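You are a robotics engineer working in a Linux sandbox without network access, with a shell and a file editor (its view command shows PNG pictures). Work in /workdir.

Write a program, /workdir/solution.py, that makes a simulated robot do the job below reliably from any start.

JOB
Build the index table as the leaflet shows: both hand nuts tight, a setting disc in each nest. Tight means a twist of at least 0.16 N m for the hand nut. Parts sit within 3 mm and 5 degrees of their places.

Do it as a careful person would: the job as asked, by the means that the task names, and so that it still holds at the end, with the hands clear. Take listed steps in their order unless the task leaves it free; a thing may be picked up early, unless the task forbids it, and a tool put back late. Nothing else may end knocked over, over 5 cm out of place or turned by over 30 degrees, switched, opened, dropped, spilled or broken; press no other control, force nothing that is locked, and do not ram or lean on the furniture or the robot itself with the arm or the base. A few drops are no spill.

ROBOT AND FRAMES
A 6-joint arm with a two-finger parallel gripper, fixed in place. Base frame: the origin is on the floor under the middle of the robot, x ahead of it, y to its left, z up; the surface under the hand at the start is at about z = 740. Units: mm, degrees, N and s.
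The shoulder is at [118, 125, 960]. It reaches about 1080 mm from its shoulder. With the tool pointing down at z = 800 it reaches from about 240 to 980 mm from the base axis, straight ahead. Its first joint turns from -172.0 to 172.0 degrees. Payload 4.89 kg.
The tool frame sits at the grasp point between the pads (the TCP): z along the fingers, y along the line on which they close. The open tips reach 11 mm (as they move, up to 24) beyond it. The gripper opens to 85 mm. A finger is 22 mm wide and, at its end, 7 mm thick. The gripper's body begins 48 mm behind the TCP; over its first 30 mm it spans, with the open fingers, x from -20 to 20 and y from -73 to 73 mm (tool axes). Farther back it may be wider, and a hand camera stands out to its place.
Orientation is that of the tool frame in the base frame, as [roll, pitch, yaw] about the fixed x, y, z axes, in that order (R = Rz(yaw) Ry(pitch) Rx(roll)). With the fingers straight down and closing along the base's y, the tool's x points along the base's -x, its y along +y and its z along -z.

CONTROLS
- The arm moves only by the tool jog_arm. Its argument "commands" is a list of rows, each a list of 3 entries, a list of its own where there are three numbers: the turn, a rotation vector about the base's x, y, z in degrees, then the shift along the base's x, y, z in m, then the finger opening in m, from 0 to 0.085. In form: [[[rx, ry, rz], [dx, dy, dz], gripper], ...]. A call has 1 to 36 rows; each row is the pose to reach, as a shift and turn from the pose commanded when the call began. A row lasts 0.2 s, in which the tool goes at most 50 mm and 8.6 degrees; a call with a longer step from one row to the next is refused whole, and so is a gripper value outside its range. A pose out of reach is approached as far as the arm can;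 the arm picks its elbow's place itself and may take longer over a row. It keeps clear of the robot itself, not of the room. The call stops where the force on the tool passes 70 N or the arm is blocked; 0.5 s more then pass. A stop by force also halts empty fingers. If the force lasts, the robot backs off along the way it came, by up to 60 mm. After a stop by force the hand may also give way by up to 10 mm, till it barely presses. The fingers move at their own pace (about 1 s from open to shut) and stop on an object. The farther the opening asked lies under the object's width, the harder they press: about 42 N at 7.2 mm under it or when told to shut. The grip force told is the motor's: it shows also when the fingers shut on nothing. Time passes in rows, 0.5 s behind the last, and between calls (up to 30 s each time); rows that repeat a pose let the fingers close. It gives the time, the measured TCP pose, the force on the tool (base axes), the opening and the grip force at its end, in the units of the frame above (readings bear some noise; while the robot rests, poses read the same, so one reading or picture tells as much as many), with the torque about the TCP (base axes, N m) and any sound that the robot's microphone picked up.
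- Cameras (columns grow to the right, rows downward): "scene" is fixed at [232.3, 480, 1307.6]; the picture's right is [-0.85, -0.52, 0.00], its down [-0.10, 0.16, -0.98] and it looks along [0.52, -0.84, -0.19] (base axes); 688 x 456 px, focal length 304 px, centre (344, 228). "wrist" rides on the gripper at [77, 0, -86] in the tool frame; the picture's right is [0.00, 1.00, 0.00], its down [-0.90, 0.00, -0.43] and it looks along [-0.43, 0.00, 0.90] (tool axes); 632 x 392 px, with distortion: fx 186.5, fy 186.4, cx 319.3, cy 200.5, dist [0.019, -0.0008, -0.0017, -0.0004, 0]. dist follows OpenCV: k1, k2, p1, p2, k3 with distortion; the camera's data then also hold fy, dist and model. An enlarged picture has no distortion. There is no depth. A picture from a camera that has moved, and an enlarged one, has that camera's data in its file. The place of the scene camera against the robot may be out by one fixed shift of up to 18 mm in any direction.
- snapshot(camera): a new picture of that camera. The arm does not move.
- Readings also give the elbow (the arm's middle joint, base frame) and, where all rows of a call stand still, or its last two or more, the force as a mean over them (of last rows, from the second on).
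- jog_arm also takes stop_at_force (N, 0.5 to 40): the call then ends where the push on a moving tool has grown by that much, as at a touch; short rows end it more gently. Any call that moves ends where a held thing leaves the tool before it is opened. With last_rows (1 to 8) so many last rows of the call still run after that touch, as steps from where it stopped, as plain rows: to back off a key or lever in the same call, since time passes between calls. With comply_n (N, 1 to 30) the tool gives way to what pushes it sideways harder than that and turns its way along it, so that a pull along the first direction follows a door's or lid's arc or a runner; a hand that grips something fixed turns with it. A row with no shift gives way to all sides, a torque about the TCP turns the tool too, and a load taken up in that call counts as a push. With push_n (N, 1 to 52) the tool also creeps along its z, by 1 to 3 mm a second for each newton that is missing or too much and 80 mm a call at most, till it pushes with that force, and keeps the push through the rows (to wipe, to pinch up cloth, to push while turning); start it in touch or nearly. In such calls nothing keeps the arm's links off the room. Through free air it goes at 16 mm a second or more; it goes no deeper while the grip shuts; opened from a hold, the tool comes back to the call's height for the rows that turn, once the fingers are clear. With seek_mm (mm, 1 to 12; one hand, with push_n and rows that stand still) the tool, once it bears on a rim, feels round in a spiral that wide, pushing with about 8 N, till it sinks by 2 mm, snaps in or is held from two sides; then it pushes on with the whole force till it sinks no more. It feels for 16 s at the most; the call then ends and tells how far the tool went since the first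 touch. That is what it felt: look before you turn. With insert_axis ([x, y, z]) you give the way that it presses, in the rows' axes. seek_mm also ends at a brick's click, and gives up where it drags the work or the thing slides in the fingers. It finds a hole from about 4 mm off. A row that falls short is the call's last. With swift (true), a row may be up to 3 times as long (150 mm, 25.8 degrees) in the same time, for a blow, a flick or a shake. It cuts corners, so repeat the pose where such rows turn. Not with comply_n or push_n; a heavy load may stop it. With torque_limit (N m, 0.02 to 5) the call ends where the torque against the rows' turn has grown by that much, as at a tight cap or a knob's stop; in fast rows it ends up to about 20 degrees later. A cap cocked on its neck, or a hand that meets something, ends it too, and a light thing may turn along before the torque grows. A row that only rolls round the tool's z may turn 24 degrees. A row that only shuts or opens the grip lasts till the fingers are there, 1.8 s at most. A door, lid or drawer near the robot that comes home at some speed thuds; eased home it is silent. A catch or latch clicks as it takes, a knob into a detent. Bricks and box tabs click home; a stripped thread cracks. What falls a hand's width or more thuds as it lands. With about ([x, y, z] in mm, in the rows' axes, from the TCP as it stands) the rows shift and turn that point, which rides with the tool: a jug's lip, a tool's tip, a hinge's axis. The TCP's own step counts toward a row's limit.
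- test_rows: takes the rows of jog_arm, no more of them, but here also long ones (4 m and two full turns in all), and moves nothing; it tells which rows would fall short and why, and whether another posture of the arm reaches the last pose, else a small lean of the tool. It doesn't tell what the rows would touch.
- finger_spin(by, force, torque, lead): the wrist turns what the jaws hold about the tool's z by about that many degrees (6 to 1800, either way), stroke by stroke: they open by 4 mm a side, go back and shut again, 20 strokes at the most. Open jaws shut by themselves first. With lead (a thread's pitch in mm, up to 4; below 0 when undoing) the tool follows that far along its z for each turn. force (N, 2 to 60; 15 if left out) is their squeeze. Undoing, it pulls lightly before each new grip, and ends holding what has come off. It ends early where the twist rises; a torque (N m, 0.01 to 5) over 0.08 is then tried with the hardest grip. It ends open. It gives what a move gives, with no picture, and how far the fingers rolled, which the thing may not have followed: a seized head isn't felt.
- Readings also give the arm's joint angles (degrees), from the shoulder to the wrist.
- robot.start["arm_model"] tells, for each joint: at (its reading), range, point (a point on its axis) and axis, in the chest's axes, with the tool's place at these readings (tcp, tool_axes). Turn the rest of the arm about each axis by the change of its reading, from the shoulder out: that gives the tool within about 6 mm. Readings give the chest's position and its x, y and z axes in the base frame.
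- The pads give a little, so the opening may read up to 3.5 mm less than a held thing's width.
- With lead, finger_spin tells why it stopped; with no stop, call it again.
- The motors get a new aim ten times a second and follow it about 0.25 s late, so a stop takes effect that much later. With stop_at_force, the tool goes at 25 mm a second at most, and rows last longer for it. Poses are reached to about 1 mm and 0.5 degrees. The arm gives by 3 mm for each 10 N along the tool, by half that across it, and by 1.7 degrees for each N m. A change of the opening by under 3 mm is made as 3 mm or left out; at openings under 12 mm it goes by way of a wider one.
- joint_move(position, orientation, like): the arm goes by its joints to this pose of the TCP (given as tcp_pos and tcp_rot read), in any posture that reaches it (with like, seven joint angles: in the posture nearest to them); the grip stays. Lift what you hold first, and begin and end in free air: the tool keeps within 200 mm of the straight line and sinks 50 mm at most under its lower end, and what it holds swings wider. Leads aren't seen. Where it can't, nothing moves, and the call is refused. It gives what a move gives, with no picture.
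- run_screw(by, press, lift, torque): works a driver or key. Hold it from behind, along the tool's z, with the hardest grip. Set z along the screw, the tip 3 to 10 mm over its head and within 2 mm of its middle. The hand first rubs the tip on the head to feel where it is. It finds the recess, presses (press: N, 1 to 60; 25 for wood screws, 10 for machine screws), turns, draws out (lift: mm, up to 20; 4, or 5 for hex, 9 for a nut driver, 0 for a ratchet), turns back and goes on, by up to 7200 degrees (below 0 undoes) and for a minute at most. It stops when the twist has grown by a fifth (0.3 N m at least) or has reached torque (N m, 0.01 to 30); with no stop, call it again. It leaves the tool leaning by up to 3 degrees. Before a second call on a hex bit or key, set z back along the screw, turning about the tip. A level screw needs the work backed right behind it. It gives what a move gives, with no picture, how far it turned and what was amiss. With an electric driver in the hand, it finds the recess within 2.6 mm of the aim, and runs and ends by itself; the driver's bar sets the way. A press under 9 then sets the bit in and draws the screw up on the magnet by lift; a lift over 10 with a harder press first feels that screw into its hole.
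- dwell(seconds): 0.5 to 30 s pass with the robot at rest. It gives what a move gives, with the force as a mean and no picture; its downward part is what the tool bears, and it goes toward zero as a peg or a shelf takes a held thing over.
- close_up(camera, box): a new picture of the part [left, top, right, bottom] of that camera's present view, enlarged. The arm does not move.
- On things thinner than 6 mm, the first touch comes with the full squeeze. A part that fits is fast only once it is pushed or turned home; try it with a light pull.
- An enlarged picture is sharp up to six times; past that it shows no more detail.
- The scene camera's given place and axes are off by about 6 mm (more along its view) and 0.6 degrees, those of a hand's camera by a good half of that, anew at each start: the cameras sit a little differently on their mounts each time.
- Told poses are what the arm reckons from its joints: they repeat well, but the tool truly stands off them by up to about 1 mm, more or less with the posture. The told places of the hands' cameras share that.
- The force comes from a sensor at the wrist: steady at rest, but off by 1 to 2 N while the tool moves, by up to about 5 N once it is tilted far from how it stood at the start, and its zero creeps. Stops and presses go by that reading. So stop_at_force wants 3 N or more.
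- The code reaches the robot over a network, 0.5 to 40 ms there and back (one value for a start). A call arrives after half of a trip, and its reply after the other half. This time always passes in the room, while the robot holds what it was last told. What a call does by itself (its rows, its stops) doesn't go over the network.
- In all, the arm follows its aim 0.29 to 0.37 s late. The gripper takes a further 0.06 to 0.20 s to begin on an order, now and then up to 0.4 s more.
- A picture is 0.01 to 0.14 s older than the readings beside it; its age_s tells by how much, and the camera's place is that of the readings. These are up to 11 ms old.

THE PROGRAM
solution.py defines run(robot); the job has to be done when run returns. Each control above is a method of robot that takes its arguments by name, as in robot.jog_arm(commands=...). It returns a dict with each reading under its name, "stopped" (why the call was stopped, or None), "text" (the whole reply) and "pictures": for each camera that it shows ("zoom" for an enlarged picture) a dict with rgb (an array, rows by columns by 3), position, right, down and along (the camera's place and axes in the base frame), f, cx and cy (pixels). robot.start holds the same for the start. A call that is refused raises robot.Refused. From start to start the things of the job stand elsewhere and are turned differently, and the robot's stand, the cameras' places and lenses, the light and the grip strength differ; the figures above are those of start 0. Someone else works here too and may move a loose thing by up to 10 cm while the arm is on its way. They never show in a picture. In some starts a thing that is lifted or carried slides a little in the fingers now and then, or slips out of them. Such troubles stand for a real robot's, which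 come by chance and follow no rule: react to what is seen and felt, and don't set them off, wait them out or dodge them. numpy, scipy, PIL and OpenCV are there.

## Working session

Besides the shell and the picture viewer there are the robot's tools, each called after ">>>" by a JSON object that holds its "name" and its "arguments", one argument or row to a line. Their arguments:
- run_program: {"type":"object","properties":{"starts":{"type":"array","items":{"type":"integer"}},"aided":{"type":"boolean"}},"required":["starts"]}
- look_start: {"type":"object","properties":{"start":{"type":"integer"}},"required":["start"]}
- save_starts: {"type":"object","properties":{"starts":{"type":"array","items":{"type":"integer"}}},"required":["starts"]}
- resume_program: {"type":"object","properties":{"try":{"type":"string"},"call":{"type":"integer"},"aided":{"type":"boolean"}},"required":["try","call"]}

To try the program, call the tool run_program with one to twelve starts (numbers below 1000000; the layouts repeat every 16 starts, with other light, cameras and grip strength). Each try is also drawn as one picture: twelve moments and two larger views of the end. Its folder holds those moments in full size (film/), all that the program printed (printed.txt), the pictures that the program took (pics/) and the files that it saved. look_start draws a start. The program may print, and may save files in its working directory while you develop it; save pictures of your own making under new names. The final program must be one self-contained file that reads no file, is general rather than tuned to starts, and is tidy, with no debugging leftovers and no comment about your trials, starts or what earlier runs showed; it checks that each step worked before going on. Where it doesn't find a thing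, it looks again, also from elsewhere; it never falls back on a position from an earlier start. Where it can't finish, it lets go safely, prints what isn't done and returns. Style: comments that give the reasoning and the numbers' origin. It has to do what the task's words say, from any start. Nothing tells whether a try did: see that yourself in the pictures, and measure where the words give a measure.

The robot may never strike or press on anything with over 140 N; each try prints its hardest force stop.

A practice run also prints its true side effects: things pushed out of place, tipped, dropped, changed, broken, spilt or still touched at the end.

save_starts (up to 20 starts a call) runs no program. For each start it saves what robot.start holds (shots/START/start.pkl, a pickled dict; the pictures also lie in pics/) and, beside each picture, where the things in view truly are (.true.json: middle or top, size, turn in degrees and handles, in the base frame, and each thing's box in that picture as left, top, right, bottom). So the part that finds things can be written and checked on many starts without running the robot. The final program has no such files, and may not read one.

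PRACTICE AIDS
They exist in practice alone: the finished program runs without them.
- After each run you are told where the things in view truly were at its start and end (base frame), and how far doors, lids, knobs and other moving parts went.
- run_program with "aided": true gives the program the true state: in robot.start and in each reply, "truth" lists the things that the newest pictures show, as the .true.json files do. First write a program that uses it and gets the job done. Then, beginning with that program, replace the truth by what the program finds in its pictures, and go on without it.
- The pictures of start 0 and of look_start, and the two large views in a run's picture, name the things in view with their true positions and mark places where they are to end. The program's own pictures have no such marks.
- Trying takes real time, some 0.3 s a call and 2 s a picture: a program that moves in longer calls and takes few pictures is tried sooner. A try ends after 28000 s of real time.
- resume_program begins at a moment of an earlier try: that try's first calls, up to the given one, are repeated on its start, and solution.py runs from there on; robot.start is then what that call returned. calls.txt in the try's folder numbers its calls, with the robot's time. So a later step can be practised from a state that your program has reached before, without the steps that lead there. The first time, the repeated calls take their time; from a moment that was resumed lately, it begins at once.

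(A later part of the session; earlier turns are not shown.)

View /workdir/pics/a.png

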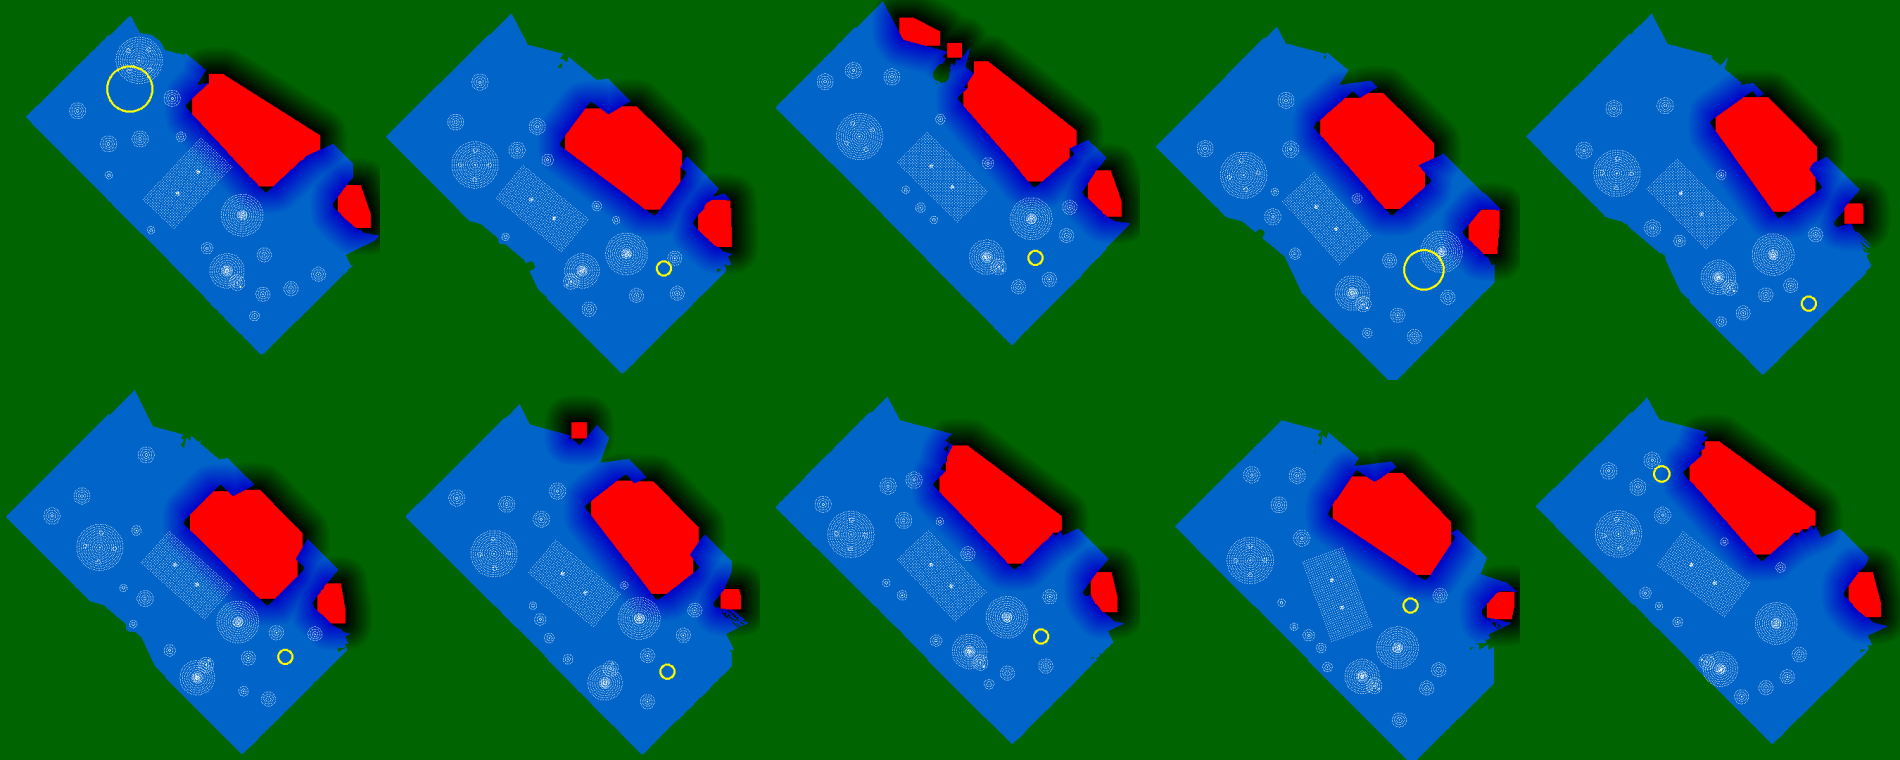

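```bash
cd /workdir; ls; cat mk.sh; wc -l src/*; cat src/a_shapes.py
```

```text
dev
mk.sh
pics
runs
shots
solution.py
src
start0
#!/bin/bash
cd /workdir; cat src/[a-e]_*.py > dev/sol.py; cp dev/sol.py solution.py
[ "$1" = final ] || cat src/z_dev.py >> solution.py
python3 -c "import ast;ast.parse(open('solution.py').read())" && (python3 -m pyflakes dev/sol.py 2>/dev/null; wc -l dev/sol.py)
  198 src/a_shapes.py
  260 src/b_vision.py
  145 src/c_arm.py
  199 src/d_bench.py
  369 src/e_job.py
   53 src/z_dev.py
 1224 total
"""Builds the index table as its leaflet shows.

The wrist camera does all the looking.  Each part is a set of 3-D edges that is fitted to enlarged
pictures; the bed plate, seen from several sides, also calibrates the camera's mount.  Parts are
lowered under a force stop, and each step is checked by depth and by a picture.

Units are mm, degrees, N and N m, in the base frame.  A thing's pose is the vector
[x, y, z of the middle of its foot, yaw, tilt about x, tilt about y].
"""
from collections import namedtuple
from dataclasses import dataclass

import cv2
import numpy as np
from scipy.spatial.transform import Rotation

UP = np.array([0.0, 0.0, 1.0])
ROUGH_TABLE_Z = 740.0      # from the task; the calibration measures it


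class Setback(Exception):
    """A step went wrong in a way that looking again and repeating it may put right."""


class GiveUp(Exception):
    """A step can't be done."""


# ---------------------------------------------------------------------------- geometry

def wrap(angle, period=360.0):
    return (angle + period / 2) % period - period / 2


def heading(angle):
    a = np.radians(angle)
    return np.stack([np.cos(a), np.sin(a), 0 * a], -1)


def bearing(p):
    return np.degrees(np.arctan2(p[..., 1], p[..., 0]))


def turn(vector):
    return Rotation.from_rotvec(vector, degrees=True).as_matrix()


def turn_of(matrix):
    return Rotation.from_matrix(matrix).as_rotvec(degrees=True)


def attitude(pose):
    return turn([pose[4], pose[5], 0]) @ turn(pose[3] * UP)


def level(position, yaw=0.0):
    return np.r_[position, yaw, 0.0, 0.0]


def apart(a, b):
    """Horizontal distance."""
    return np.linalg.norm(a[..., :2] - b[..., :2], axis=-1)


def grid(reach, step):
    g = np.arange(-round(reach / step), round(reach / step) + 1) * step
    return np.stack(np.meshgrid(g, g, [0.0]), -1).reshape(-1, 3)


def fingertip(opening):
    """How far the tips lie beyond the TCP: they swing on 57 mm links, from 11 mm (open) to 24 (shut)."""
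    return 11 + (np.sqrt(57.15 ** 2 - (opening / 2 - 5.3) ** 2) - 43.3) * 13 / 13.6


# ---------------------------------------------------------------------------- the parts
# Sizes were measured in enlarged pictures.  An edge is a table of rows [point, tangent].  A chamfer
# is listed with both its edges, as the light decides which of the two shows.

def chain(points):
    step = np.diff(points, axis=0)
    return np.c_[points[:-1] + step / 2, step / np.linalg.norm(step, axis=1, keepdims=True)]


def line(a, b, z, n):
    return chain(np.c_[np.linspace(a, b, n + 1), np.full(n + 1, z)])


def arc(radius, z, n, at=(0, 0), span=(0, 360)):
    a = span[0] + (np.arange(n) + 0.5) * (span[1] - span[0]) / n
    return np.c_[radius * heading(a) + [*at, z], heading(a + 90)]


def rings(n, *radius_z, at=(0, 0)):
    return np.vstack([arc(radius, z, n, at) for radius, z in radius_z])


def copies(edge, *angles):
    return np.vstack([(edge.reshape(-1, 3) @ turn(a * UP).T).reshape(-1, 6) for a in angles])


def mirrored(edge):
    return np.vstack([edge, edge * [1, -1, 1, 1, -1, 1]])


def knob_outline():
    a = np.linspace(0, 360, 97)
    return chain(heading(a) * (15.67 + 1.45 * np.cos(np.radians(8 * a)))[:, None] + 21 * UP)


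@dataclass(eq=False)
class Kind:
    name: str
    centred: list           # edges that look the same at any yaw
    solids: list            # upright cylinders (x, y, radius, bottom, top) that hide or obstruct
    turning: list = ()      # edges that tell the yaw
    period: float = 0       # the turn after which it looks the same; 0 for a round part
    count: int = 1
    width: float = 0        # what the gripper reads on it
    tips: float = 0         # height of the fingertips over its foot in the grip
    blob: tuple = (0, 0)    # range of the largest circle within its outline
    face: tuple = (0, 0)    # radius and height of a ring on which its colour is read
    colour: tuple = ()      # ranges of blueness, greenness and brightness against the table's

    def __post_init__(self):
        self.edges = np.vstack([*self.centred, *self.turning])
        self.n_centred = sum(len(e) for e in self.centred)
        self.radius = np.linalg.norm(self.edges[:, :2], axis=1).max()
        self.height = self.edges[:, 2].max()
        self.cloud = np.vstack([arc(r, top, int(r) + 4, (x, y))[:, :3] for x, y, radius, _, top in self.solids
                                for r in np.arange(radius, 0, -8)])


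def bush(name, height, tips, width, colour):
    return Kind(name, [rings(40, (12.5, height), (13, height - 0.5)), rings(30, (7.15, height), (6.3, height - 0.85))],
                [(0, 0, 13, 0, height - 0.5)], width=width, tips=tips, blob=(9, 19), face=(10, height), colour=colour)


PALE = ((-0.17, -0.04), (-0.04, 0.03), (0.8, 9))
CORNERS = (45, 135, 225, 315)
PEG_CIRCLE = 52.0
STAR_POST = np.array([-55.0, 0.0, 97.0])      # the tips of the posts; the bed's x points to its stripe
DRIVER_POST = np.array([50.0, 0.0, 92.0])
STRIPE_X = 115.5
BED_TOP = 16.0

TALL_BUSH = bush("tall bush", 16, 7, 25.7, ((-0.24, -0.07), (0.01, 0.09), (1.0, 9)))
SHORT_BUSH = bush("short bush", 10, 3, 24.7, ((-0.7, -0.17), (-0.12, 0.005), (0.3, 9)))
DRIVER = Kind("driver wheel", [arc(6.1, 39, 30)],
              [(0, 0, 17, 0, 32), (0, 0, 14, 32, 39), (0, 0, 61, 0, 15), (55, 0, 27, 0, 5), (74, 0, 3, 5, 15)],
              [arc(61.05, 15, 70, span=(48, 312)), mirrored(line((48, 39.3), (77, 10.3), 5, 14)),
               arc(3.45, 15, 16, (74.25, 0))],
              period=360, width=33.6, tips=18, blob=(54, 72), face=(24, 15), colour=((-1, -0.15), (-1, -0.09), (0.3, 9)))
STAR = Kind("star wheel", [arc(6.1, 31, 30)], [(0, 0, 17, 0, 24), (0, 0, 14, 24, 31), (0, 0, 74, 0, 8)],
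            [copies(arc(61.8, 8, 20, (105, 0), (143, 217)), 0, 90, 180, 270),
             copies(mirrored(line((32, 4.3), (72, 4.3), 8, 10)), *CORNERS)],
            period=90, width=33.1, tips=11, blob=(22, 52), face=(22, 8), colour=((-0.15, 0.15), (0.09, 2), (0.2, 9)))
PULLEY = Kind("toothed pulley", [arc(20.05, 20, 50), arc(6.3, 20, 30)], [(0, 0, 20, 0, 20)],
              width=40.1, tips=6, blob=(16, 25), face=(13, 20), colour=PALE)
NUT = Kind("hand nut", [arc(4.25, 21, 30)], [(0, 0, 17, 0, 21)], [knob_outline()], period=45, count=2,
           width=31.9, tips=9, blob=(9, 21), face=(9, 21), colour=((-0.15, 0.02), (-0.06, 0.03), (0, 1.3)))
DIAL = Kind("dial plate", [arc(82.1, 8, 70), rings(20, (17.3, 26), (18, 25.3), (6.4, 25.3), (7.1, 26))],
            [(0, 0, 18, 8, 25.5), (0, 0, 82, 0, 8), *[(*PEG_CIRCLE * heading(a)[:2], 7, 8, 15) for a in CORNERS]],
            [copies(rings(16, (6.8, 16), (8, 14.8), at=(PEG_CIRCLE, 0)), *CORNERS)],
            period=90, width=35.3, tips=11, blob=(70, 92), face=(70, 8), colour=PALE)
NEST = Kind("disc nest", [arc(28.6, 16, 80), rings(30, (25.4, 15.2), (26.2, 16), (8.3, 11.4), (9, 12))],
            [(0, 0, 28.5, 0, 11.5)], count=4, width=56.4, tips=3.5, blob=(24, 35), face=(16, 12), colour=PALE)
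DISC = Kind("setting disc", [rings(60, (24.05, 12), (25, 11)), rings(20, *[(r, 12) for r in (21.05, 20.45, 18.05, 17.45)])],
            [(0, 0, 25, 0, 11.5)], count=4, width=49.7, tips=5.5, blob=(21, 32), face=(12, 12),
            colour=((-0.7, -0.135), (-0.03, 0.25), (0.6, 9)))
PARTS = (TALL_BUSH, SHORT_BUSH, DRIVER, STAR, PULLEY, NUT, DIAL, NEST, DISC)

BED = Kind("bed plate", [],
           [(post[0], 0, radius, BED_TOP, post[2] - drop) for post in (STAR_POST, DRIVER_POST)
            for radius, drop in ((6, 14), (2.4, 0))],
           [line((105, -70), (105, 70), 16.3, 30), line((126, -70), (126, 70), 16.3, 30),
            mirrored(line((-140, 75), (140, 75), 14.5, 40)), copies(line((150, -68), (150, 68), 14.5, 20), 0, 180),
            arc(3.1, STAR_POST[2], 24, STAR_POST[:2]), arc(3.1, DRIVER_POST[2], 24, DRIVER_POST[:2])], period=360)
BED.cloud = np.vstack([BED.cloud, [p + BED_TOP * UP for p in grid(150, 7.5) if abs(p[1]) <= 75]])


@dataclass(eq=False)
class Thing:
    kind: Kind
    pose: np.ndarray

    def at(self, points):
        """Points of the thing's own frame in the base frame."""
        return points @ attitude(self.pose).T + self.pose[:3]

    def edges(self, rows=slice(None)):
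        edges = self.kind.edges[rows]
        return self.at(edges[:, :3]), edges[:, 3:] @ attitude(self.pose).T

    def solids(self):
        return [(*self.at(np.array([x, y, top]))[:2], radius, bottom + self.pose[2], top + self.pose[2])
                for x, y, radius, bottom, top in self.kind.solids]
```

```bash
cd /workdir; cat src/b_vision.py
```

```text
# ---------------------------------------------------------------------------- pictures

def sample(image, uv):
    """The image's values at any array of pixel positions (cv2.remap wants them in short rows)."""
    flat = uv.reshape(-1, 2).astype(np.float32)
    rows = np.pad(flat, ((0, 1024 - len(flat) % 1024), (0, 0))).reshape(-1, 1024, 2)
    values = cv2.remap(image, rows, None, cv2.INTER_LINEAR).reshape(-1, *image.shape[2:])
    return values[:len(flat)].reshape(uv.shape[:-1] + image.shape[2:])


def tint(rgb):
    """Blueness, greenness and brightness; the first two hardly depend on the exposure."""
    r, g, b = np.moveaxis(np.float32(rgb), -1, 0)
    total = r + g + b + 20
    return np.stack([(b - r) / total, (2 * g - r - b) / total, total], -1)


class View:
    """A wrist picture with the place of the camera and of the fingers."""

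    def __init__(self, picture, tcp, tool, opening, mount):
        self.rgb = picture["rgb"]
        self.tcp, self.tool, self.opening = tcp, tool, opening
        self.told_eye = np.array(picture["position"], float)
        self.told_axes = Rotation.from_matrix([picture[k] for k in ("right", "down", "along")]).as_matrix()
        self.focal = np.array([picture["f"], picture.get("fy", picture["f"])])
        self.centre = np.array([picture["cx"], picture["cy"]])
        self.distortion = picture.get("dist")
        # The root lifts the contrast of dark parts against their shadows.
        self.image = cv2.GaussianBlur(np.sqrt(np.float32(self.rgb) * 255), (0, 0), 1.0)
        self.fields = {}
        self.remount(mount)

    def remount(self, mount):
        """Corrects the told place of the camera by a shift and a turn in its own axes."""
        self.eye = self.told_eye + mount[:3] @ self.told_axes
        self.axes = turn(mount[3:]) @ self.told_axes

    def project(self, points):
        c = (points - self.eye) @ self.axes.T
        xy = c[..., :2] / np.maximum(c[..., 2:], 1e-3)
        if self.distortion is not None:
            k1, k2, p1, p2, _ = self.distortion
            r2 = np.minimum((xy ** 2).sum(-1, keepdims=True), 9)
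            xy = xy * (1 + k1 * r2 + k2 * r2 ** 2 + 2 * (xy @ [p2, p1])[..., None]) + r2 * [p2, p1]
        return xy * self.focal + self.centre

    def scale(self, points):
        """Pixels per mm."""
        return self.focal[0] / np.maximum((points - self.eye) @ self.axes[2], 10)

    def normals(self, points, tangents):
        t = self.project(points + 0.1 * tangents) - self.project(points)
        return t[:, ::-1] * [1, -1] / (np.linalg.norm(t, axis=1, keepdims=True) + 1e-9)

    def sees(self, points, solids=()):
        """Which points lie in the picture, hidden neither by one of the solids nor by the gripper."""
        uv = self.project(points)
        seen = ((uv > 3) & (uv < np.array(self.rgb.shape[1::-1]) - 4)).all(-1)
        ray = self.eye - points
        for x, y, radius, bottom, top in solids:
            enter, leave = (np.clip((z - points[..., 2]) / ray[..., 2], 0, 1) for z in (bottom, top - 0.5))
            off, flat = points[..., :2] - [x, y], ray[..., :2]
            nearest = np.clip(-(off * flat).sum(-1) / ((flat ** 2).sum(-1) + 1e-9), enter, leave)
            seen &= (leave <= enter) | (np.linalg.norm(off + nearest[..., None] * flat, axis=-1) > radius + 0.5)
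        # The fingers fill the slab |x| < 11 of the tool frame and thicken towards the palm.
        eye, ray = (self.eye - self.tcp) @ self.tool, -ray @ self.tool
        for x in (13, 6, 0, -6, -13):
            t = (x - eye[0]) / np.minimum(ray[..., 0], -1e-6)
            outside = np.abs(eye[1] + t * ray[..., 1]) - self.opening / 2
            behind = fingertip(self.opening) + 2 - eye[2] - t * ray[..., 2]
            seen &= ~((t < 1) & (behind > 0) & ((behind > 55) | ((outside > -1.5) & (outside < 12 + behind))))
        return seen

    def field(self, blur):
        """Edge directions as doubled angles, so that dark-on-light and light-on-dark count alike.
        Their length levels off at 1, so that a faint edge counts nearly as much as a strong one."""
        blur = round(max(blur, 1.0), 1)
        if blur not in self.fields:
            image = cv2.GaussianBlur(self.image, (0, 0), blur / 2)
            gx, gy = cv2.Sobel(image, -1, 1, 0) / 8, cv2.Sobel(image, -1, 0, 1) / 8
            xx, yy, xy = (gx * gx).sum(2), (gy * gy).sum(2), (gx * gy).sum(2)
            faint = 25 / (3 + blur)      # the slope of a step of some 30 grey levels
            field = np.dstack([xx - yy, 2 * xy]) / (xx + yy + faint ** 2)[..., None]
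            self.fields[blur] = cv2.GaussianBlur(field, (0, 0), blur / 2)
        return self.fields[blur]

    def match(self, points, tangents, shifts, step, solids):
        """How well the edges lie on those of the picture, for each of the shifts."""
        seen = self.sees(points, solids)
        nx, ny = self.normals(points, tangents)[seen].T
        field = self.field(step * self.scale(points.mean(0)))
        scores = [(sample(field, self.project(points[seen] + some[:, None])) * np.c_[nx * nx - ny * ny, 2 * nx * ny])
                  .sum((1, 2)) for some in np.array_split(shifts, len(shifts) // 4000 + 1)]
        return np.concatenate(scores) / max(seen.sum(), len(points) / 3)

    def edges_near(self, points, tangents, window):
        """For each point the picture's edge within about `window` mm: its place, normal and weight (0 to 1)."""
        uv, normal = self.project(points), self.normals(points, tangents)
        width = max(window * self.scale(points.mean(0)), 1.5)
        along = np.arange(-np.ceil(2 * width) - 2, np.ceil(2 * width) + 3) / 2
        profile = sample(self.image, uv[:, None] + along[:, None] * normal[:, None])
        slope = np.linalg.norm(profile[:, 2:] - profile[:, :-2], axis=2)
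        before, middle, after, along = slope[:, :-2], slope[:, 1:-1], slope[:, 2:], along[2:-2]
        peak = (middle >= before) & (middle > after)
        best = np.arange(len(uv)), (peak * middle * np.exp(-(along / width) ** 2)).argmax(1)
        a, b, c = before[best], middle[best], after[best]
        offset = along[best[1]] + np.clip((a - c) / np.minimum(a - 2 * b + c, -1e-6) / 4, -0.5, 0.5)
        return uv + offset[:, None] * normal, normal, peak[best] * b ** 2 / (b ** 2 + 25)

    def table_tint(self):
        """The table is the large blue area; its tint tells the camera's colour cast and exposure."""
        t = tint(cv2.blur(self.rgb, (5, 5))).reshape(-1, 3)
        t = t[(t[:, 2] > np.percentile(t[:, 2], 10)) & (np.abs(t[:, 1]) < 0.08)]
        t = t[t[:, 0] > max(0.06, np.percentile(t[:, 0], 95) - 0.05)] if len(t) else t
        return np.median(t, 0) if len(t) > 2000 else None


def search(view, kind, pose, reach, step, yaws=None, solids=()):
    """The best pose on a grid of shifts and turns around the given one."""
    spots = [np.zeros(3)]
    if kind.n_centred and reach > 3 * step:
        shifts = grid(reach, step)
        scores = view.match(*Thing(kind, pose).edges(slice(kind.n_centred)), shifts, step, solids)
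        spots, reach = [], 2 * step
        for _ in range(3):
            spots.append(shifts[scores.argmax()])
            scores[apart(shifts, spots[-1]) < 5] = -1
    if not kind.period:
        yaws = [0]
    elif yaws is None:
        yaws = np.arange(0, kind.period, np.degrees(2 * step / kind.radius))
    shifts, found = grid(reach, step), []
    for spot in spots:
        for yaw in yaws:
            thing = Thing(kind, pose + level(spot, yaw))
            scores = view.match(*thing.edges(), shifts, step, [*solids, *thing.solids()])
            found.append((scores.max(), thing.pose + level(shifts[scores.argmax()])))
    return max(found, key=lambda f: f[0])[1]


def fit(views, kind, pose, spread, windows, solids=()):
    """Draws the edges onto the pictures' by robust least squares, in shrinking windows (mm).

    `spread` tells how far each entry of the pose may plausibly move (0 holds it).  With twelve entries
    the last six are the camera's mount.  Returns them and the share of the edges that was found."""
    spread = np.array(spread, float)
    free, x = np.flatnonzero(spread), np.array(pose, float)

    def misses(x):
        if len(x) > 6:
            for view in views:
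                view.remount(x[6:])
        points = Thing(kind, x).edges()[0]
        return np.concatenate([((view.project(points[seen]) - uv) * normal).sum(1) / view.scale(points[seen])
                               for view, seen, uv, normal, _ in found])

    for window in windows:
        thing = Thing(kind, x)
        points, tangents = thing.edges()
        visible = [(view, view.sees(points, [*solids, *thing.solids()])) for view in views]
        found = [(view, seen, *view.edges_near(points[seen], tangents[seen], window))
                 for view, seen in visible if seen.sum() >= 10]
        if not found:
            return x, 0.0
        strength, miss = np.concatenate([f[4] for f in found]), misses(x)
        slope = np.stack([(misses(x + 0.01 * np.eye(len(x))[k]) - miss) / 0.01 for k in free], 1)
        change = np.zeros(len(free))
        for _ in range(6):
            weight = strength / (1 + ((miss + slope @ change) * 3 / window) ** 2) ** 2 / 0.5 ** 2
            change = np.linalg.solve(slope.T @ (slope * weight[:, None]) + np.diag(spread[free] ** -2),
                                     -slope.T @ (weight * miss) - (x - pose)[free] / spread[free] ** 2)
        x[free] += change
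        miss = misses(x)
    close = np.abs(miss) < max(0.3, 0.8 / views[0].scale(x[:3]))
    return x, (strength * close).sum() / max(len(miss), len(points) / 3)


def locate(view, kind, pose, reach, yaws=None, solids=()):
    """Finds a thing near a pose, keeping its height and tilt.  Returns its pose and the share of edges found."""
    pixel = 1 / view.scale(pose[:3])
    spread = [5, 5, 0, 5 * bool(kind.period), 0, 0]
    pose = search(view, kind, pose, reach, max(1.2, pixel), yaws, solids)
    if kind.period:
        pose, _ = fit([view], kind, pose, spread, (2, 1.2), solids)
    # A second, fine search keeps the fit from settling on the wrong edge of a chamfer.
    pose = search(view, kind, pose, 1.5, max(0.25, pixel / 2), [0], solids)
    return fit([view], kind, pose, spread, (0.5, 0.35, 0.35), solids)


def colour_miss(view, thing, table_tint):
    """How far the thing's colour lies outside that of its kind; 0 within."""
    ring = thing.at(arc(*thing.kind.face, 40)[:, :3])
    seen = view.sees(ring, thing.solids())
    if not seen.any():
        return 1.0
    colour = against(tint(np.median(sample(view.rgb, view.project(ring[seen])), 0)), table_tint)
    low, high = np.transpose(thing.kind.colour)
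    return np.abs(colour - np.clip(colour, low, high)) @ [1, 1, 0.1]


def against(tints, table_tint):
    return (tints - table_tint * [1, 1, 0]) / [1, 1, table_tint[2]]


# The table is mapped on square cells that cover the arm's whole reach.
CELL = 2.5
_AXIS = np.arange(-1200, 1200, CELL, dtype=np.float32)
CELLS = np.stack(np.meshgrid(_AXIS, _AXIS, [np.float32(0)], indexing="ij"), -1)[:, :, 0]


def cell_of(points):
    index = np.clip(np.rint((points[..., :2] - _AXIS[0]) / CELL).astype(int), 0, len(_AXIS) - 1)
    return index[..., 0], index[..., 1]


def depth_within(mask):
    return cv2.distanceTransform(np.uint8(mask), cv2.DIST_L2, 5) * CELL


class Plan:
    """A picture redrawn as seen from straight above, true for things at height z."""

    def __init__(self, view, z):
        points = CELLS + np.float32([0, 0, z])
        self.seen = cv2.dilate(np.uint8(view.sees(points[::8, ::8])), np.ones((3, 3))).repeat(8, 0).repeat(8, 1) > 0
        self.seen[self.seen] = view.sees(points[self.seen])
        self.table_tint = view.table_tint()
        self.tints = np.zeros(points.shape, np.float32)
        if self.table_tint is not None:
            rgb = sample(cv2.GaussianBlur(view.rgb, (0, 0), 0.7), view.project(points[self.seen]))
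            self.tints[self.seen] = against(tint(rgb), self.table_tint)
        # Grey things are about 0.11 less blue than the table.  Small blue patches are bores or highlights.
        blue, green, bright = np.moveaxis(self.tints, -1, 0)
        bare = (blue > -0.06) & (np.abs(green) < 0.07) & (bright > 0.5)
        _, labels, stats, _ = cv2.connectedComponentsWithStats(np.uint8(bare), connectivity=4)
        self.bare = bare & (stats[:, 4] * CELL ** 2 > 3000)[labels]

    def blobs(self):
        """Middle and radius of the largest circles that fit into whatever covers the table."""
        depth = depth_within(~self.bare)
        smooth = cv2.GaussianBlur(depth, (0, 0), 0.7)
        peaks = (smooth == cv2.dilate(smooth, np.ones((9, 9)))) & (depth > 8) & (depth < 100) & self.seen
        blobs = []
        for radius, middle in sorted(zip(depth[peaks], CELLS[peaks].astype(float)), key=lambda b: -b[0]):
            if all(apart(middle, other) > size for other, size in blobs):
                blobs.append((middle, radius))
        return blobs

    def stripes(self):
        """Middle and direction across of orange bars of about 21 x 150 mm.  Glare pales the orange."""
        for blueness in (-0.14, -0.18, -0.26):
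            _, labels, stats, _ = cv2.connectedComponentsWithStats(
                np.uint8((self.tints[..., 0] < blueness) & (self.tints[..., 2] > 0.7)))
            for k in np.flatnonzero(np.abs(stats[:, 4] * CELL ** 2 - 3500) < 1500):
                middle, size, angle = cv2.minAreaRect(CELLS[labels == k][:, :2].copy())
                if min(size) < 32 and 130 < max(size) < 170:
                    yield np.r_[middle, 0], angle + 90 * (size[0] > size[1])
```

```bash
cd /workdir; cat src/c_arm.py src/d_bench.py
```

```text
# ---------------------------------------------------------------------------- the arm

class Hand(namedtuple("Hand", "tcp yaw lean")):
    """A pose of the tool with its closing line level.  `yaw` points from the TCP to the camera's side;
    at `lean` 0 the fingers point down, and a positive lean swings them towards that side."""

    @property
    def axes(self):
        x = heading(self.yaw)
        return np.c_[x, np.cross(x, UP), -UP] @ turn([0, self.lean, 0])

    def moved(self, shift=0.0, yaw=0.0):
        return Hand(self.tcp + shift, self.yaw + yaw, self.lean)

    def posture(self):
        """First joint, distance from shoulder to wrist, and last joint.  The lengths are the arm model's."""
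        axes = self.axes
        wrist = self.tcp - 242 * axes[:, 2] - [60, 0, 960]
        swing = bearing(wrist) - np.degrees(np.arcsin(134 / max(134, np.hypot(*wrist[:2]))))
        outward = np.cross(axes[:, 2], heading(swing + 90))
        wrist -= 100 * outward / np.linalg.norm(outward)
        return swing, np.hypot(wrist @ heading(swing), wrist[2]), bearing(outward @ axes * [-1, 1, 1])

    def reachable(self):
        """Upper arm and forearm make 817 mm, and the last joint ends at 175 degrees."""
        _, stretch, twist = self.posture()
        return 300 < stretch < 806 and abs(twist) < 168

    def within_reach(self):
        swing, stretch, _ = self.posture()
        return self.moved(-heading(swing) * max(0, stretch - 810))

    def turn_to(self, goal):
        """The turn in yaw to the goal that doesn't take the last joint past its ends."""
        (swing0, _, twist0), (swing1, _, twist1) = self.posture(), goal.posture()
        rough = wrap(swing1 - swing0) - (twist1 - twist0)
        return rough + wrap(goal.yaw - self.yaw - rough)

    def balls(self, opening):
        """Balls (middles, radii) that cover fingers, links, body, camera and wrist."""
        side, end = opening / 2, fingertip(opening)
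        half = [(x, side + 4, end - back, 5) for x in (-6, 6) for back in (5, 14)]
        half += [(0, side + 8, end - 30, 12), (0, side + 10, end - 48, 16), (0, side / 2 + 30, -55, 22)]
        balls = np.array([*half, *np.multiply(half, [1, -1, 1, 1]), (75, 0, -100, 32), (-45, 0, -97, 25),
                          (0, 0, -90, 40), (0, 0, -150, 45), (0, 0, -230, 60)])
        return self.tcp + balls[:, :3] @ self.axes.T, balls[:, 3]


def facing(position, twist, lean=0.0):
    """The hand at a position with its last joint at about `twist`; 0 has the camera towards the robot."""
    return Hand(position, Hand(position, 0.0, 0.0).posture()[0] + 180 - twist, lean)


class Arm:
    """Absolute poses on top of jog_arm, whose rows count from the pose last commanded."""

    def __init__(self, robot):
        self.robot, self.reading = robot, robot.start
        self.opening = 85.0          # as commanded
        self.holding = None          # the width of what has to stay between the fingers
        self.aim, self.aim_axes = self.tcp, self.axes
        self.mount = np.zeros(6)
        self.wide = self.view(robot.start["pictures"]["wrist"])

    @property
    def tcp(self):
        return np.array(self.reading["tcp_pos"], float)

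    @property
    def axes(self):
        return Rotation.from_euler("xyz", self.reading["tcp_rot"], degrees=True).as_matrix()

    @property
    def hand(self):
        axes = self.aim_axes
        return Hand(self.aim, bearing(axes[:, 1]) + 90, np.degrees(np.arcsin(axes[2, 0])))

    @property
    def width(self):
        return self.reading["gripper_width"]

    def send(self, hands, **options):
        """One call.  Returns whether it ran to its end."""
        rows = [[turn_of(h.axes @ self.aim_axes.T).tolist(), ((h.tcp - self.aim) / 1000).tolist(), self.opening / 1000]
                for h in hands]
        self.reading = self.robot.jog_arm(commands=rows, **options)
        last = hands[-1]
        off, turned = self.tcp - last.tcp, turn_of(self.axes @ last.axes.T)
        stopped = bool(self.reading["stopped"])
        # The commanded pose isn't told.  Each landing scatters round it by about 0.4 mm, so the
        # readings only nudge its estimate, unless the call ended somewhere else.
        trust = 1.0 if stopped or np.linalg.norm(off) > 2.5 or np.linalg.norm(turned) > 2 else 0.35
        self.aim, self.aim_axes = last.tcp + trust * off, turn(trust * turned) @ last.axes
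        if "push_n" in options:
            self.aim = np.r_[last.tcp[:2], self.tcp[2]]
        if self.holding and self.width < self.holding - 6:
            self.holding = None
            raise Setback("the part left the fingers")
        return not stopped

    def follow(self, hands, step=42.0, turn_step=7.8, rest=1, **options):
        """Passes through poses whose yaws count on from the present one.  Returns False at a stop."""
        rows, last = [], self.hand
        for hand in hands:
            change = np.hypot(hand.yaw - last.yaw, hand.lean - last.lean)
            n = int(max(np.linalg.norm(hand.tcp - last.tcp) / step, change / turn_step)) + 1
            rows += [Hand(*(a + (b - a) * k / n for a, b in zip(last, hand))) for k in range(1, n + 1)]
            last = hand
        rows += rows[-1:] * rest
        while rows:
            # A call's turns are kept under half a turn, where a rotation vector flips.
            n = next((k for k, row in enumerate(rows[:36]) if abs(row.yaw - rows[0].yaw) > 150), 36)
            if not self.send(rows[:n], **options):
                return False
            rows = rows[n:]
        return True

    def move(self, goal, **options):
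        """Goes straight to a pose."""
        return self.follow([goal._replace(yaw=self.hand.yaw + self.hand.turn_to(goal))], **options)

    def feel(self, goal, force):
        """Goes straight to a pose, slowly, until the push has grown by `force`.  Returns whether it got there."""
        return self.move(goal, step=4.5, rest=0, stop_at_force=force)

    def set_opening(self, opening):
        self.opening, self.holding = opening, None
        self.send([self.hand])

    def view(self, picture):
        return View(picture, self.tcp, self.axes, self.width, self.mount)

    def enlarge(self, box):
        return self.view(self.robot.close_up(camera="wrist", box=[float(b) for b in box])["pictures"]["zoom"])

    def look_at(self, middle, radius):
        """An enlarged picture of a ball.  The camera rides on the tool, so the first picture tells where it lies."""
        wide = self.wide
        point = wide.tcp + wide.tool @ self.axes.T @ (middle - self.tcp)
        size = np.array(wide.rgb.shape[1::-1])
        half = np.minimum(max(33, radius * wide.scale(point)) * size / size[1], size / 2)     # six times at most
        centre = np.clip(wide.project(point), half, size - half)
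        return self.enlarge([*centre - half, *centre + half])


# ---------------------------------------------------------------------------- what lies where

FOUND = 0.4      # share of a thing's edges that a close picture shows at the least; a wrong place gives under 0.3


class Bench:
    """Finds the things on the table and moves the hand among them."""

    def __init__(self, arm):
        self.arm = arm
        self.table = ROUGH_TABLE_Z
        self.bed = None
        self.loose, self.built = [], []
        self.bare = np.zeros(CELLS.shape[:2], bool)         # where the table has been seen
        self.room = np.full(CELLS.shape[:2], 1000.0)        # distance to unknown things such as the leaflet
        self.table_tint = None

    def things(self, but=None):
        return [t for t in (self.bed, *self.built, *self.loose) if t and t is not but]

    def solids(self, but=None):
        return [s for t in self.things(but) for s in t.solids()]

    def cloud(self, but=None):
        return np.vstack([np.zeros((0, 3)), *[t.at(t.kind.cloud) for t in self.things(but)]])

    # ---- looking round

    def overview(self, attempt=0):
        """Pictures of the whole table from above.  Each attempt takes them from other places."""
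        arm, views = self.arm, []
        height, radius = ((470, 730), (380, 640), (400, 790))[attempt % 3]
        if not self.bare.any():
            self.bare = Plan(arm.wide, self.table).bare
        arm.opening = 85.0
        self.rise()
        left = list(np.arange(-154, 155, 22) + 8 * (attempt % 3))
        while True:
            # Each picture shows where the table goes on.  With none in sight, all bearings are tried.
            spread = bearing(CELLS[self.bare & (np.linalg.norm(CELLS, axis=2) < 1100)])
            low, high = np.percentile(spread, [0.3, 99.7]) if len(spread) > 1000 else (-180, 180)
            wanted = [b for b in left if low < b < high]
            if not wanted:
                return views
            b = min(wanted, key=lambda b: abs(b - bearing(arm.tcp)))
            left.remove(b)
            self.travel(Hand(radius * heading(b) + (self.table + height) * UP, b + 180, 0.0).within_reach(), floor=330)
            views.append(arm.enlarge([130, 0, 510, 235]))       # the part of the view above the fingers
            self.bare |= Plan(views[-1], self.table).bare

    def find_bed(self, views):
        found = []
        for view in views:
            for middle, across in Plan(view, self.table + BED_TOP).stripes():
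                for yaw in (across, across + 180):
                    pose = level(middle - STRIPE_X * heading(yaw) + self.table * UP, yaw)
                    pose = search(view, BED, pose, 6, 2, (-2, -1, 0, 1, 2))
                    found.append(fit([view], BED, pose, [10, 10, 10, 3, 0, 0], (5, 3, 2, 2)))
        pose, share = max(found, key=lambda f: f[1], default=(None, 0))
        return Thing(BED, np.r_[pose[:2], self.table, pose[3:]]) if share > 0.6 else None

    def calibrate(self):
        """The camera sits up to 10 mm off its told place.  Views of the bed from all sides tell how; the
        leaning ones tell the camera's height on the tool from the table's."""
        arm, views = self.arm, []
        for twist, height, lean in ((-150, 170, 0), (-90, 200, 22), (-30, 220, 0), (30, 170, 0), (90, 200, 22), (150, 220, 0)):
            hand = facing(self.bed.pose[:3] + height * UP, twist, lean)
            self.travel(hand.moved(-(30 - lean) * heading(hand.yaw)).within_reach(), floor=140)
            views.append(arm.look_at(self.bed.at(BED_TOP * UP), 150))
        x, share = fit(views, BED, np.r_[self.bed.pose, arm.mount], [20, 20, 10, 5, 0, 0, 6, 6, 8, 1, 1, 1],
                       (10, 8, 6, 4, 3, 2, 1.2, 0.8, 0.8))
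        if share > 0.6:
            self.bed.pose, arm.mount, self.table = x[:6], x[6:], x[2]
        return share > 0.6

    def take_stock(self, views):
        """Lists the loose parts that the pictures show, and maps what else stands on the table."""
        sightings, self.bare = [], np.zeros_like(self.bare)
        self.loose = []
        for view in views:
            view.remount(self.arm.mount)
            plan = Plan(view, self.table + 8)
            self.bare |= plan.bare
            for middle, radius in plan.blobs():
                for kind in PARTS:
                    if kind.blob[0] < radius < kind.blob[1]:
                        pose, share = locate(view, kind, level(middle + self.table * UP), 8 + kind.radius / 6)
                        thing = Thing(kind, pose)
                        sightings.append((share - 8 * colour_miss(view, thing, plan.table_tint), thing))
        # What several pictures agree on comes first.
        sightings = [(score, thing) for score, thing in sightings if score > 0.33]
        votes = [sum(s for s, t in sightings if t.kind is thing.kind and apart(t.pose, thing.pose) < 8) + score
                 for score, thing in sightings]
        for k in np.argsort(votes)[::-1]:
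            thing = sightings[k][1]
            if (sum(t.kind is thing.kind for t in self.things()) < thing.kind.count
                    and all(apart(t.pose, thing.pose) > 22 for t in self.loose + self.built)):
                self.loose.append(thing)
        known = np.zeros(self.bare.shape, np.uint8)
        known[cell_of(self.cloud())] = 1
        known = cv2.dilate(known, np.ones((11, 11))) > 0      # with their sides and shadows
        table = np.zeros_like(known, np.uint8)
        if self.bare.any():
            cv2.fillConvexPoly(table, cv2.convexHull(cv2.findNonZero(np.uint8(self.bare))), 1)
        unknown = cv2.morphologyEx(np.uint8(table & ~self.bare & ~known), cv2.MORPH_OPEN, np.ones((21, 21)))
        self.room = np.minimum(depth_within(unknown == 0), 1000) - depth_within(unknown)
        self.bare = (self.bare | known) & (table > 0)

    def begin(self):
        for attempt in range(3):
            views = self.overview(attempt)
            self.bed = self.find_bed(views)
            if self.bed and self.calibrate():
                return self.take_stock(views)
        raise GiveUp("the bed plate wasn't found")

    def nearest(self, kind, fresh=False):
        """The loose part of a kind that lies nearest to the bed; looks round if there is none or if `fresh`."""
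        for attempt in range(4):
            found = [t for t in self.loose if t.kind is kind]
            if found and not fresh:
                return min(found, key=lambda t: apart(t.pose, self.bed.pose))
            if attempt < 3:
                self.take_stock(self.overview(attempt))
                fresh = False
        raise GiveUp(f"no {kind.name} was found")

    def free_spot(self, thing):
        """The nearest bare spot where a part can be gripped from straight above."""
        taken = ~cv2.morphologyEx(np.uint8(self.bare), cv2.MORPH_CLOSE, np.ones((5, 5))).astype(bool)
        taken[cell_of(self.cloud(but=thing))] = True
        margin = np.minimum(depth_within(~taken), self.room - 30) - thing.kind.radius
        # Upright, the hand reaches 900 mm from the first joint with room to hover.
        usable = (margin > 10) & (np.abs(apart(CELLS, np.array([60, 0])) - 665) < 215)
        if not usable.any():
            raise GiveUp(f"no free spot for the {thing.kind.name}")
        cost = apart(CELLS, thing.pose) + 10 * np.maximum(0, 40 - margin)
        return CELLS[usable][cost[usable].argmin()] + self.table * UP

    # ---- moving about

    def clearance(self, hand, opening, cloud):
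        middles, radii = hand.balls(opening)
        gap = self.room[cell_of(middles)]
        cloud = cloud[apart(cloud, hand.tcp) < 200]
        if len(cloud):
            above = np.maximum(0, middles[:, None, 2] - cloud[:, 2])
            gap = np.minimum(gap, np.hypot(apart(middles[:, None], cloud), above).min(1))
        return (gap - radii).min()

    def rise(self):
        """Straight up till the fingers are above all parts."""
        hand = self.arm.hand
        if hand.tcp[2] < self.table + 150:
            self.arm.move(hand.moved((self.table + 150 - hand.tcp[2]) * UP).within_reach(), rest=0)

    def travel(self, goal, grip=None, floor=55.0):
        """Goes to a pose round the unknown things and just over the known ones, at least `floor` over the table."""
        start, opening = self.arm.hand, self.arm.width if grip else max(self.arm.width, self.arm.opening)
        total = start.turn_to(goal)
        inward = -heading(bearing(start.tcp + goal.tcp))

        def route(detour):
            n = int(max((apart(start.tcp, goal.tcp) + 2 * detour) / 20, np.hypot(total, goal.lean - start.lean) / 7.6)) + 1
            return [Hand(start.tcp + t * (goal.tcp - start.tcp) + 4 * t * (1 - t) * detour * inward,
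                         start.yaw + t * total, start.lean + t * (goal.lean - start.lean)) for t in np.linspace(0, 1, n + 1)]

        def outline(hand):
            """Middles, radii and lowest heights of all that moves."""
            middles, radii = hand.balls(opening)
            lows = middles[:, 2] - radii
            if not grip:
                return middles, radii, lows
            foot = grip.foot(hand)
            return np.vstack([middles, foot]), np.r_[radii, grip.thing.kind.radius], np.r_[lows, foot[2]]

        def cost(detour):
            gaps = [(self.room[cell_of(middles)] - radii).min() for middles, radii, _ in map(outline, route(detour))]
            return detour + 30 * max(0, min(20, gaps[0], gaps[-1]) - min(gaps))

        hands = route(min((0, 40, 80, 130, 200), key=cost))
        cloud, heights = self.cloud(but=grip and grip.thing), []
        for hand in hands:
            middles, radii, lows = outline(hand)
            near = cloud[apart(cloud, hand.tcp) < 220]
            under = np.where(apart(middles[:, None], near) < radii[:, None] + 25, near[:, 2] + 12, 0)
            heights.append(hand.tcp[2] + (under.max(1, initial=self.table + floor) - lows).max())
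        heights[0], heights[-1] = max(heights[0], start.tcp[2]), max(heights[-1], goal.tcp[2])
        # Ramps of 30 mm a stage, since the arm cuts corners.  It doesn't dip between two high stretches.
        stage = np.arange(len(hands))
        heights = (np.array(heights) - 30 * np.abs(stage[:, None] - stage)).max(1)
        heights = np.minimum(np.maximum.accumulate(heights), np.maximum.accumulate(heights[::-1])[::-1])
        hands = [h.moved((z - h.tcp[2]) * UP).within_reach() for h, z in zip(hands, heights)]
        if abs(total) < 3.8 * len(hands) and not grip:
            hands = hands[:-1:2] + hands[-1:]
        if not self.arm.follow([*hands, goal._replace(yaw=start.yaw + total)], rest=2):
            raise Setback("the arm was stopped on its way")
```

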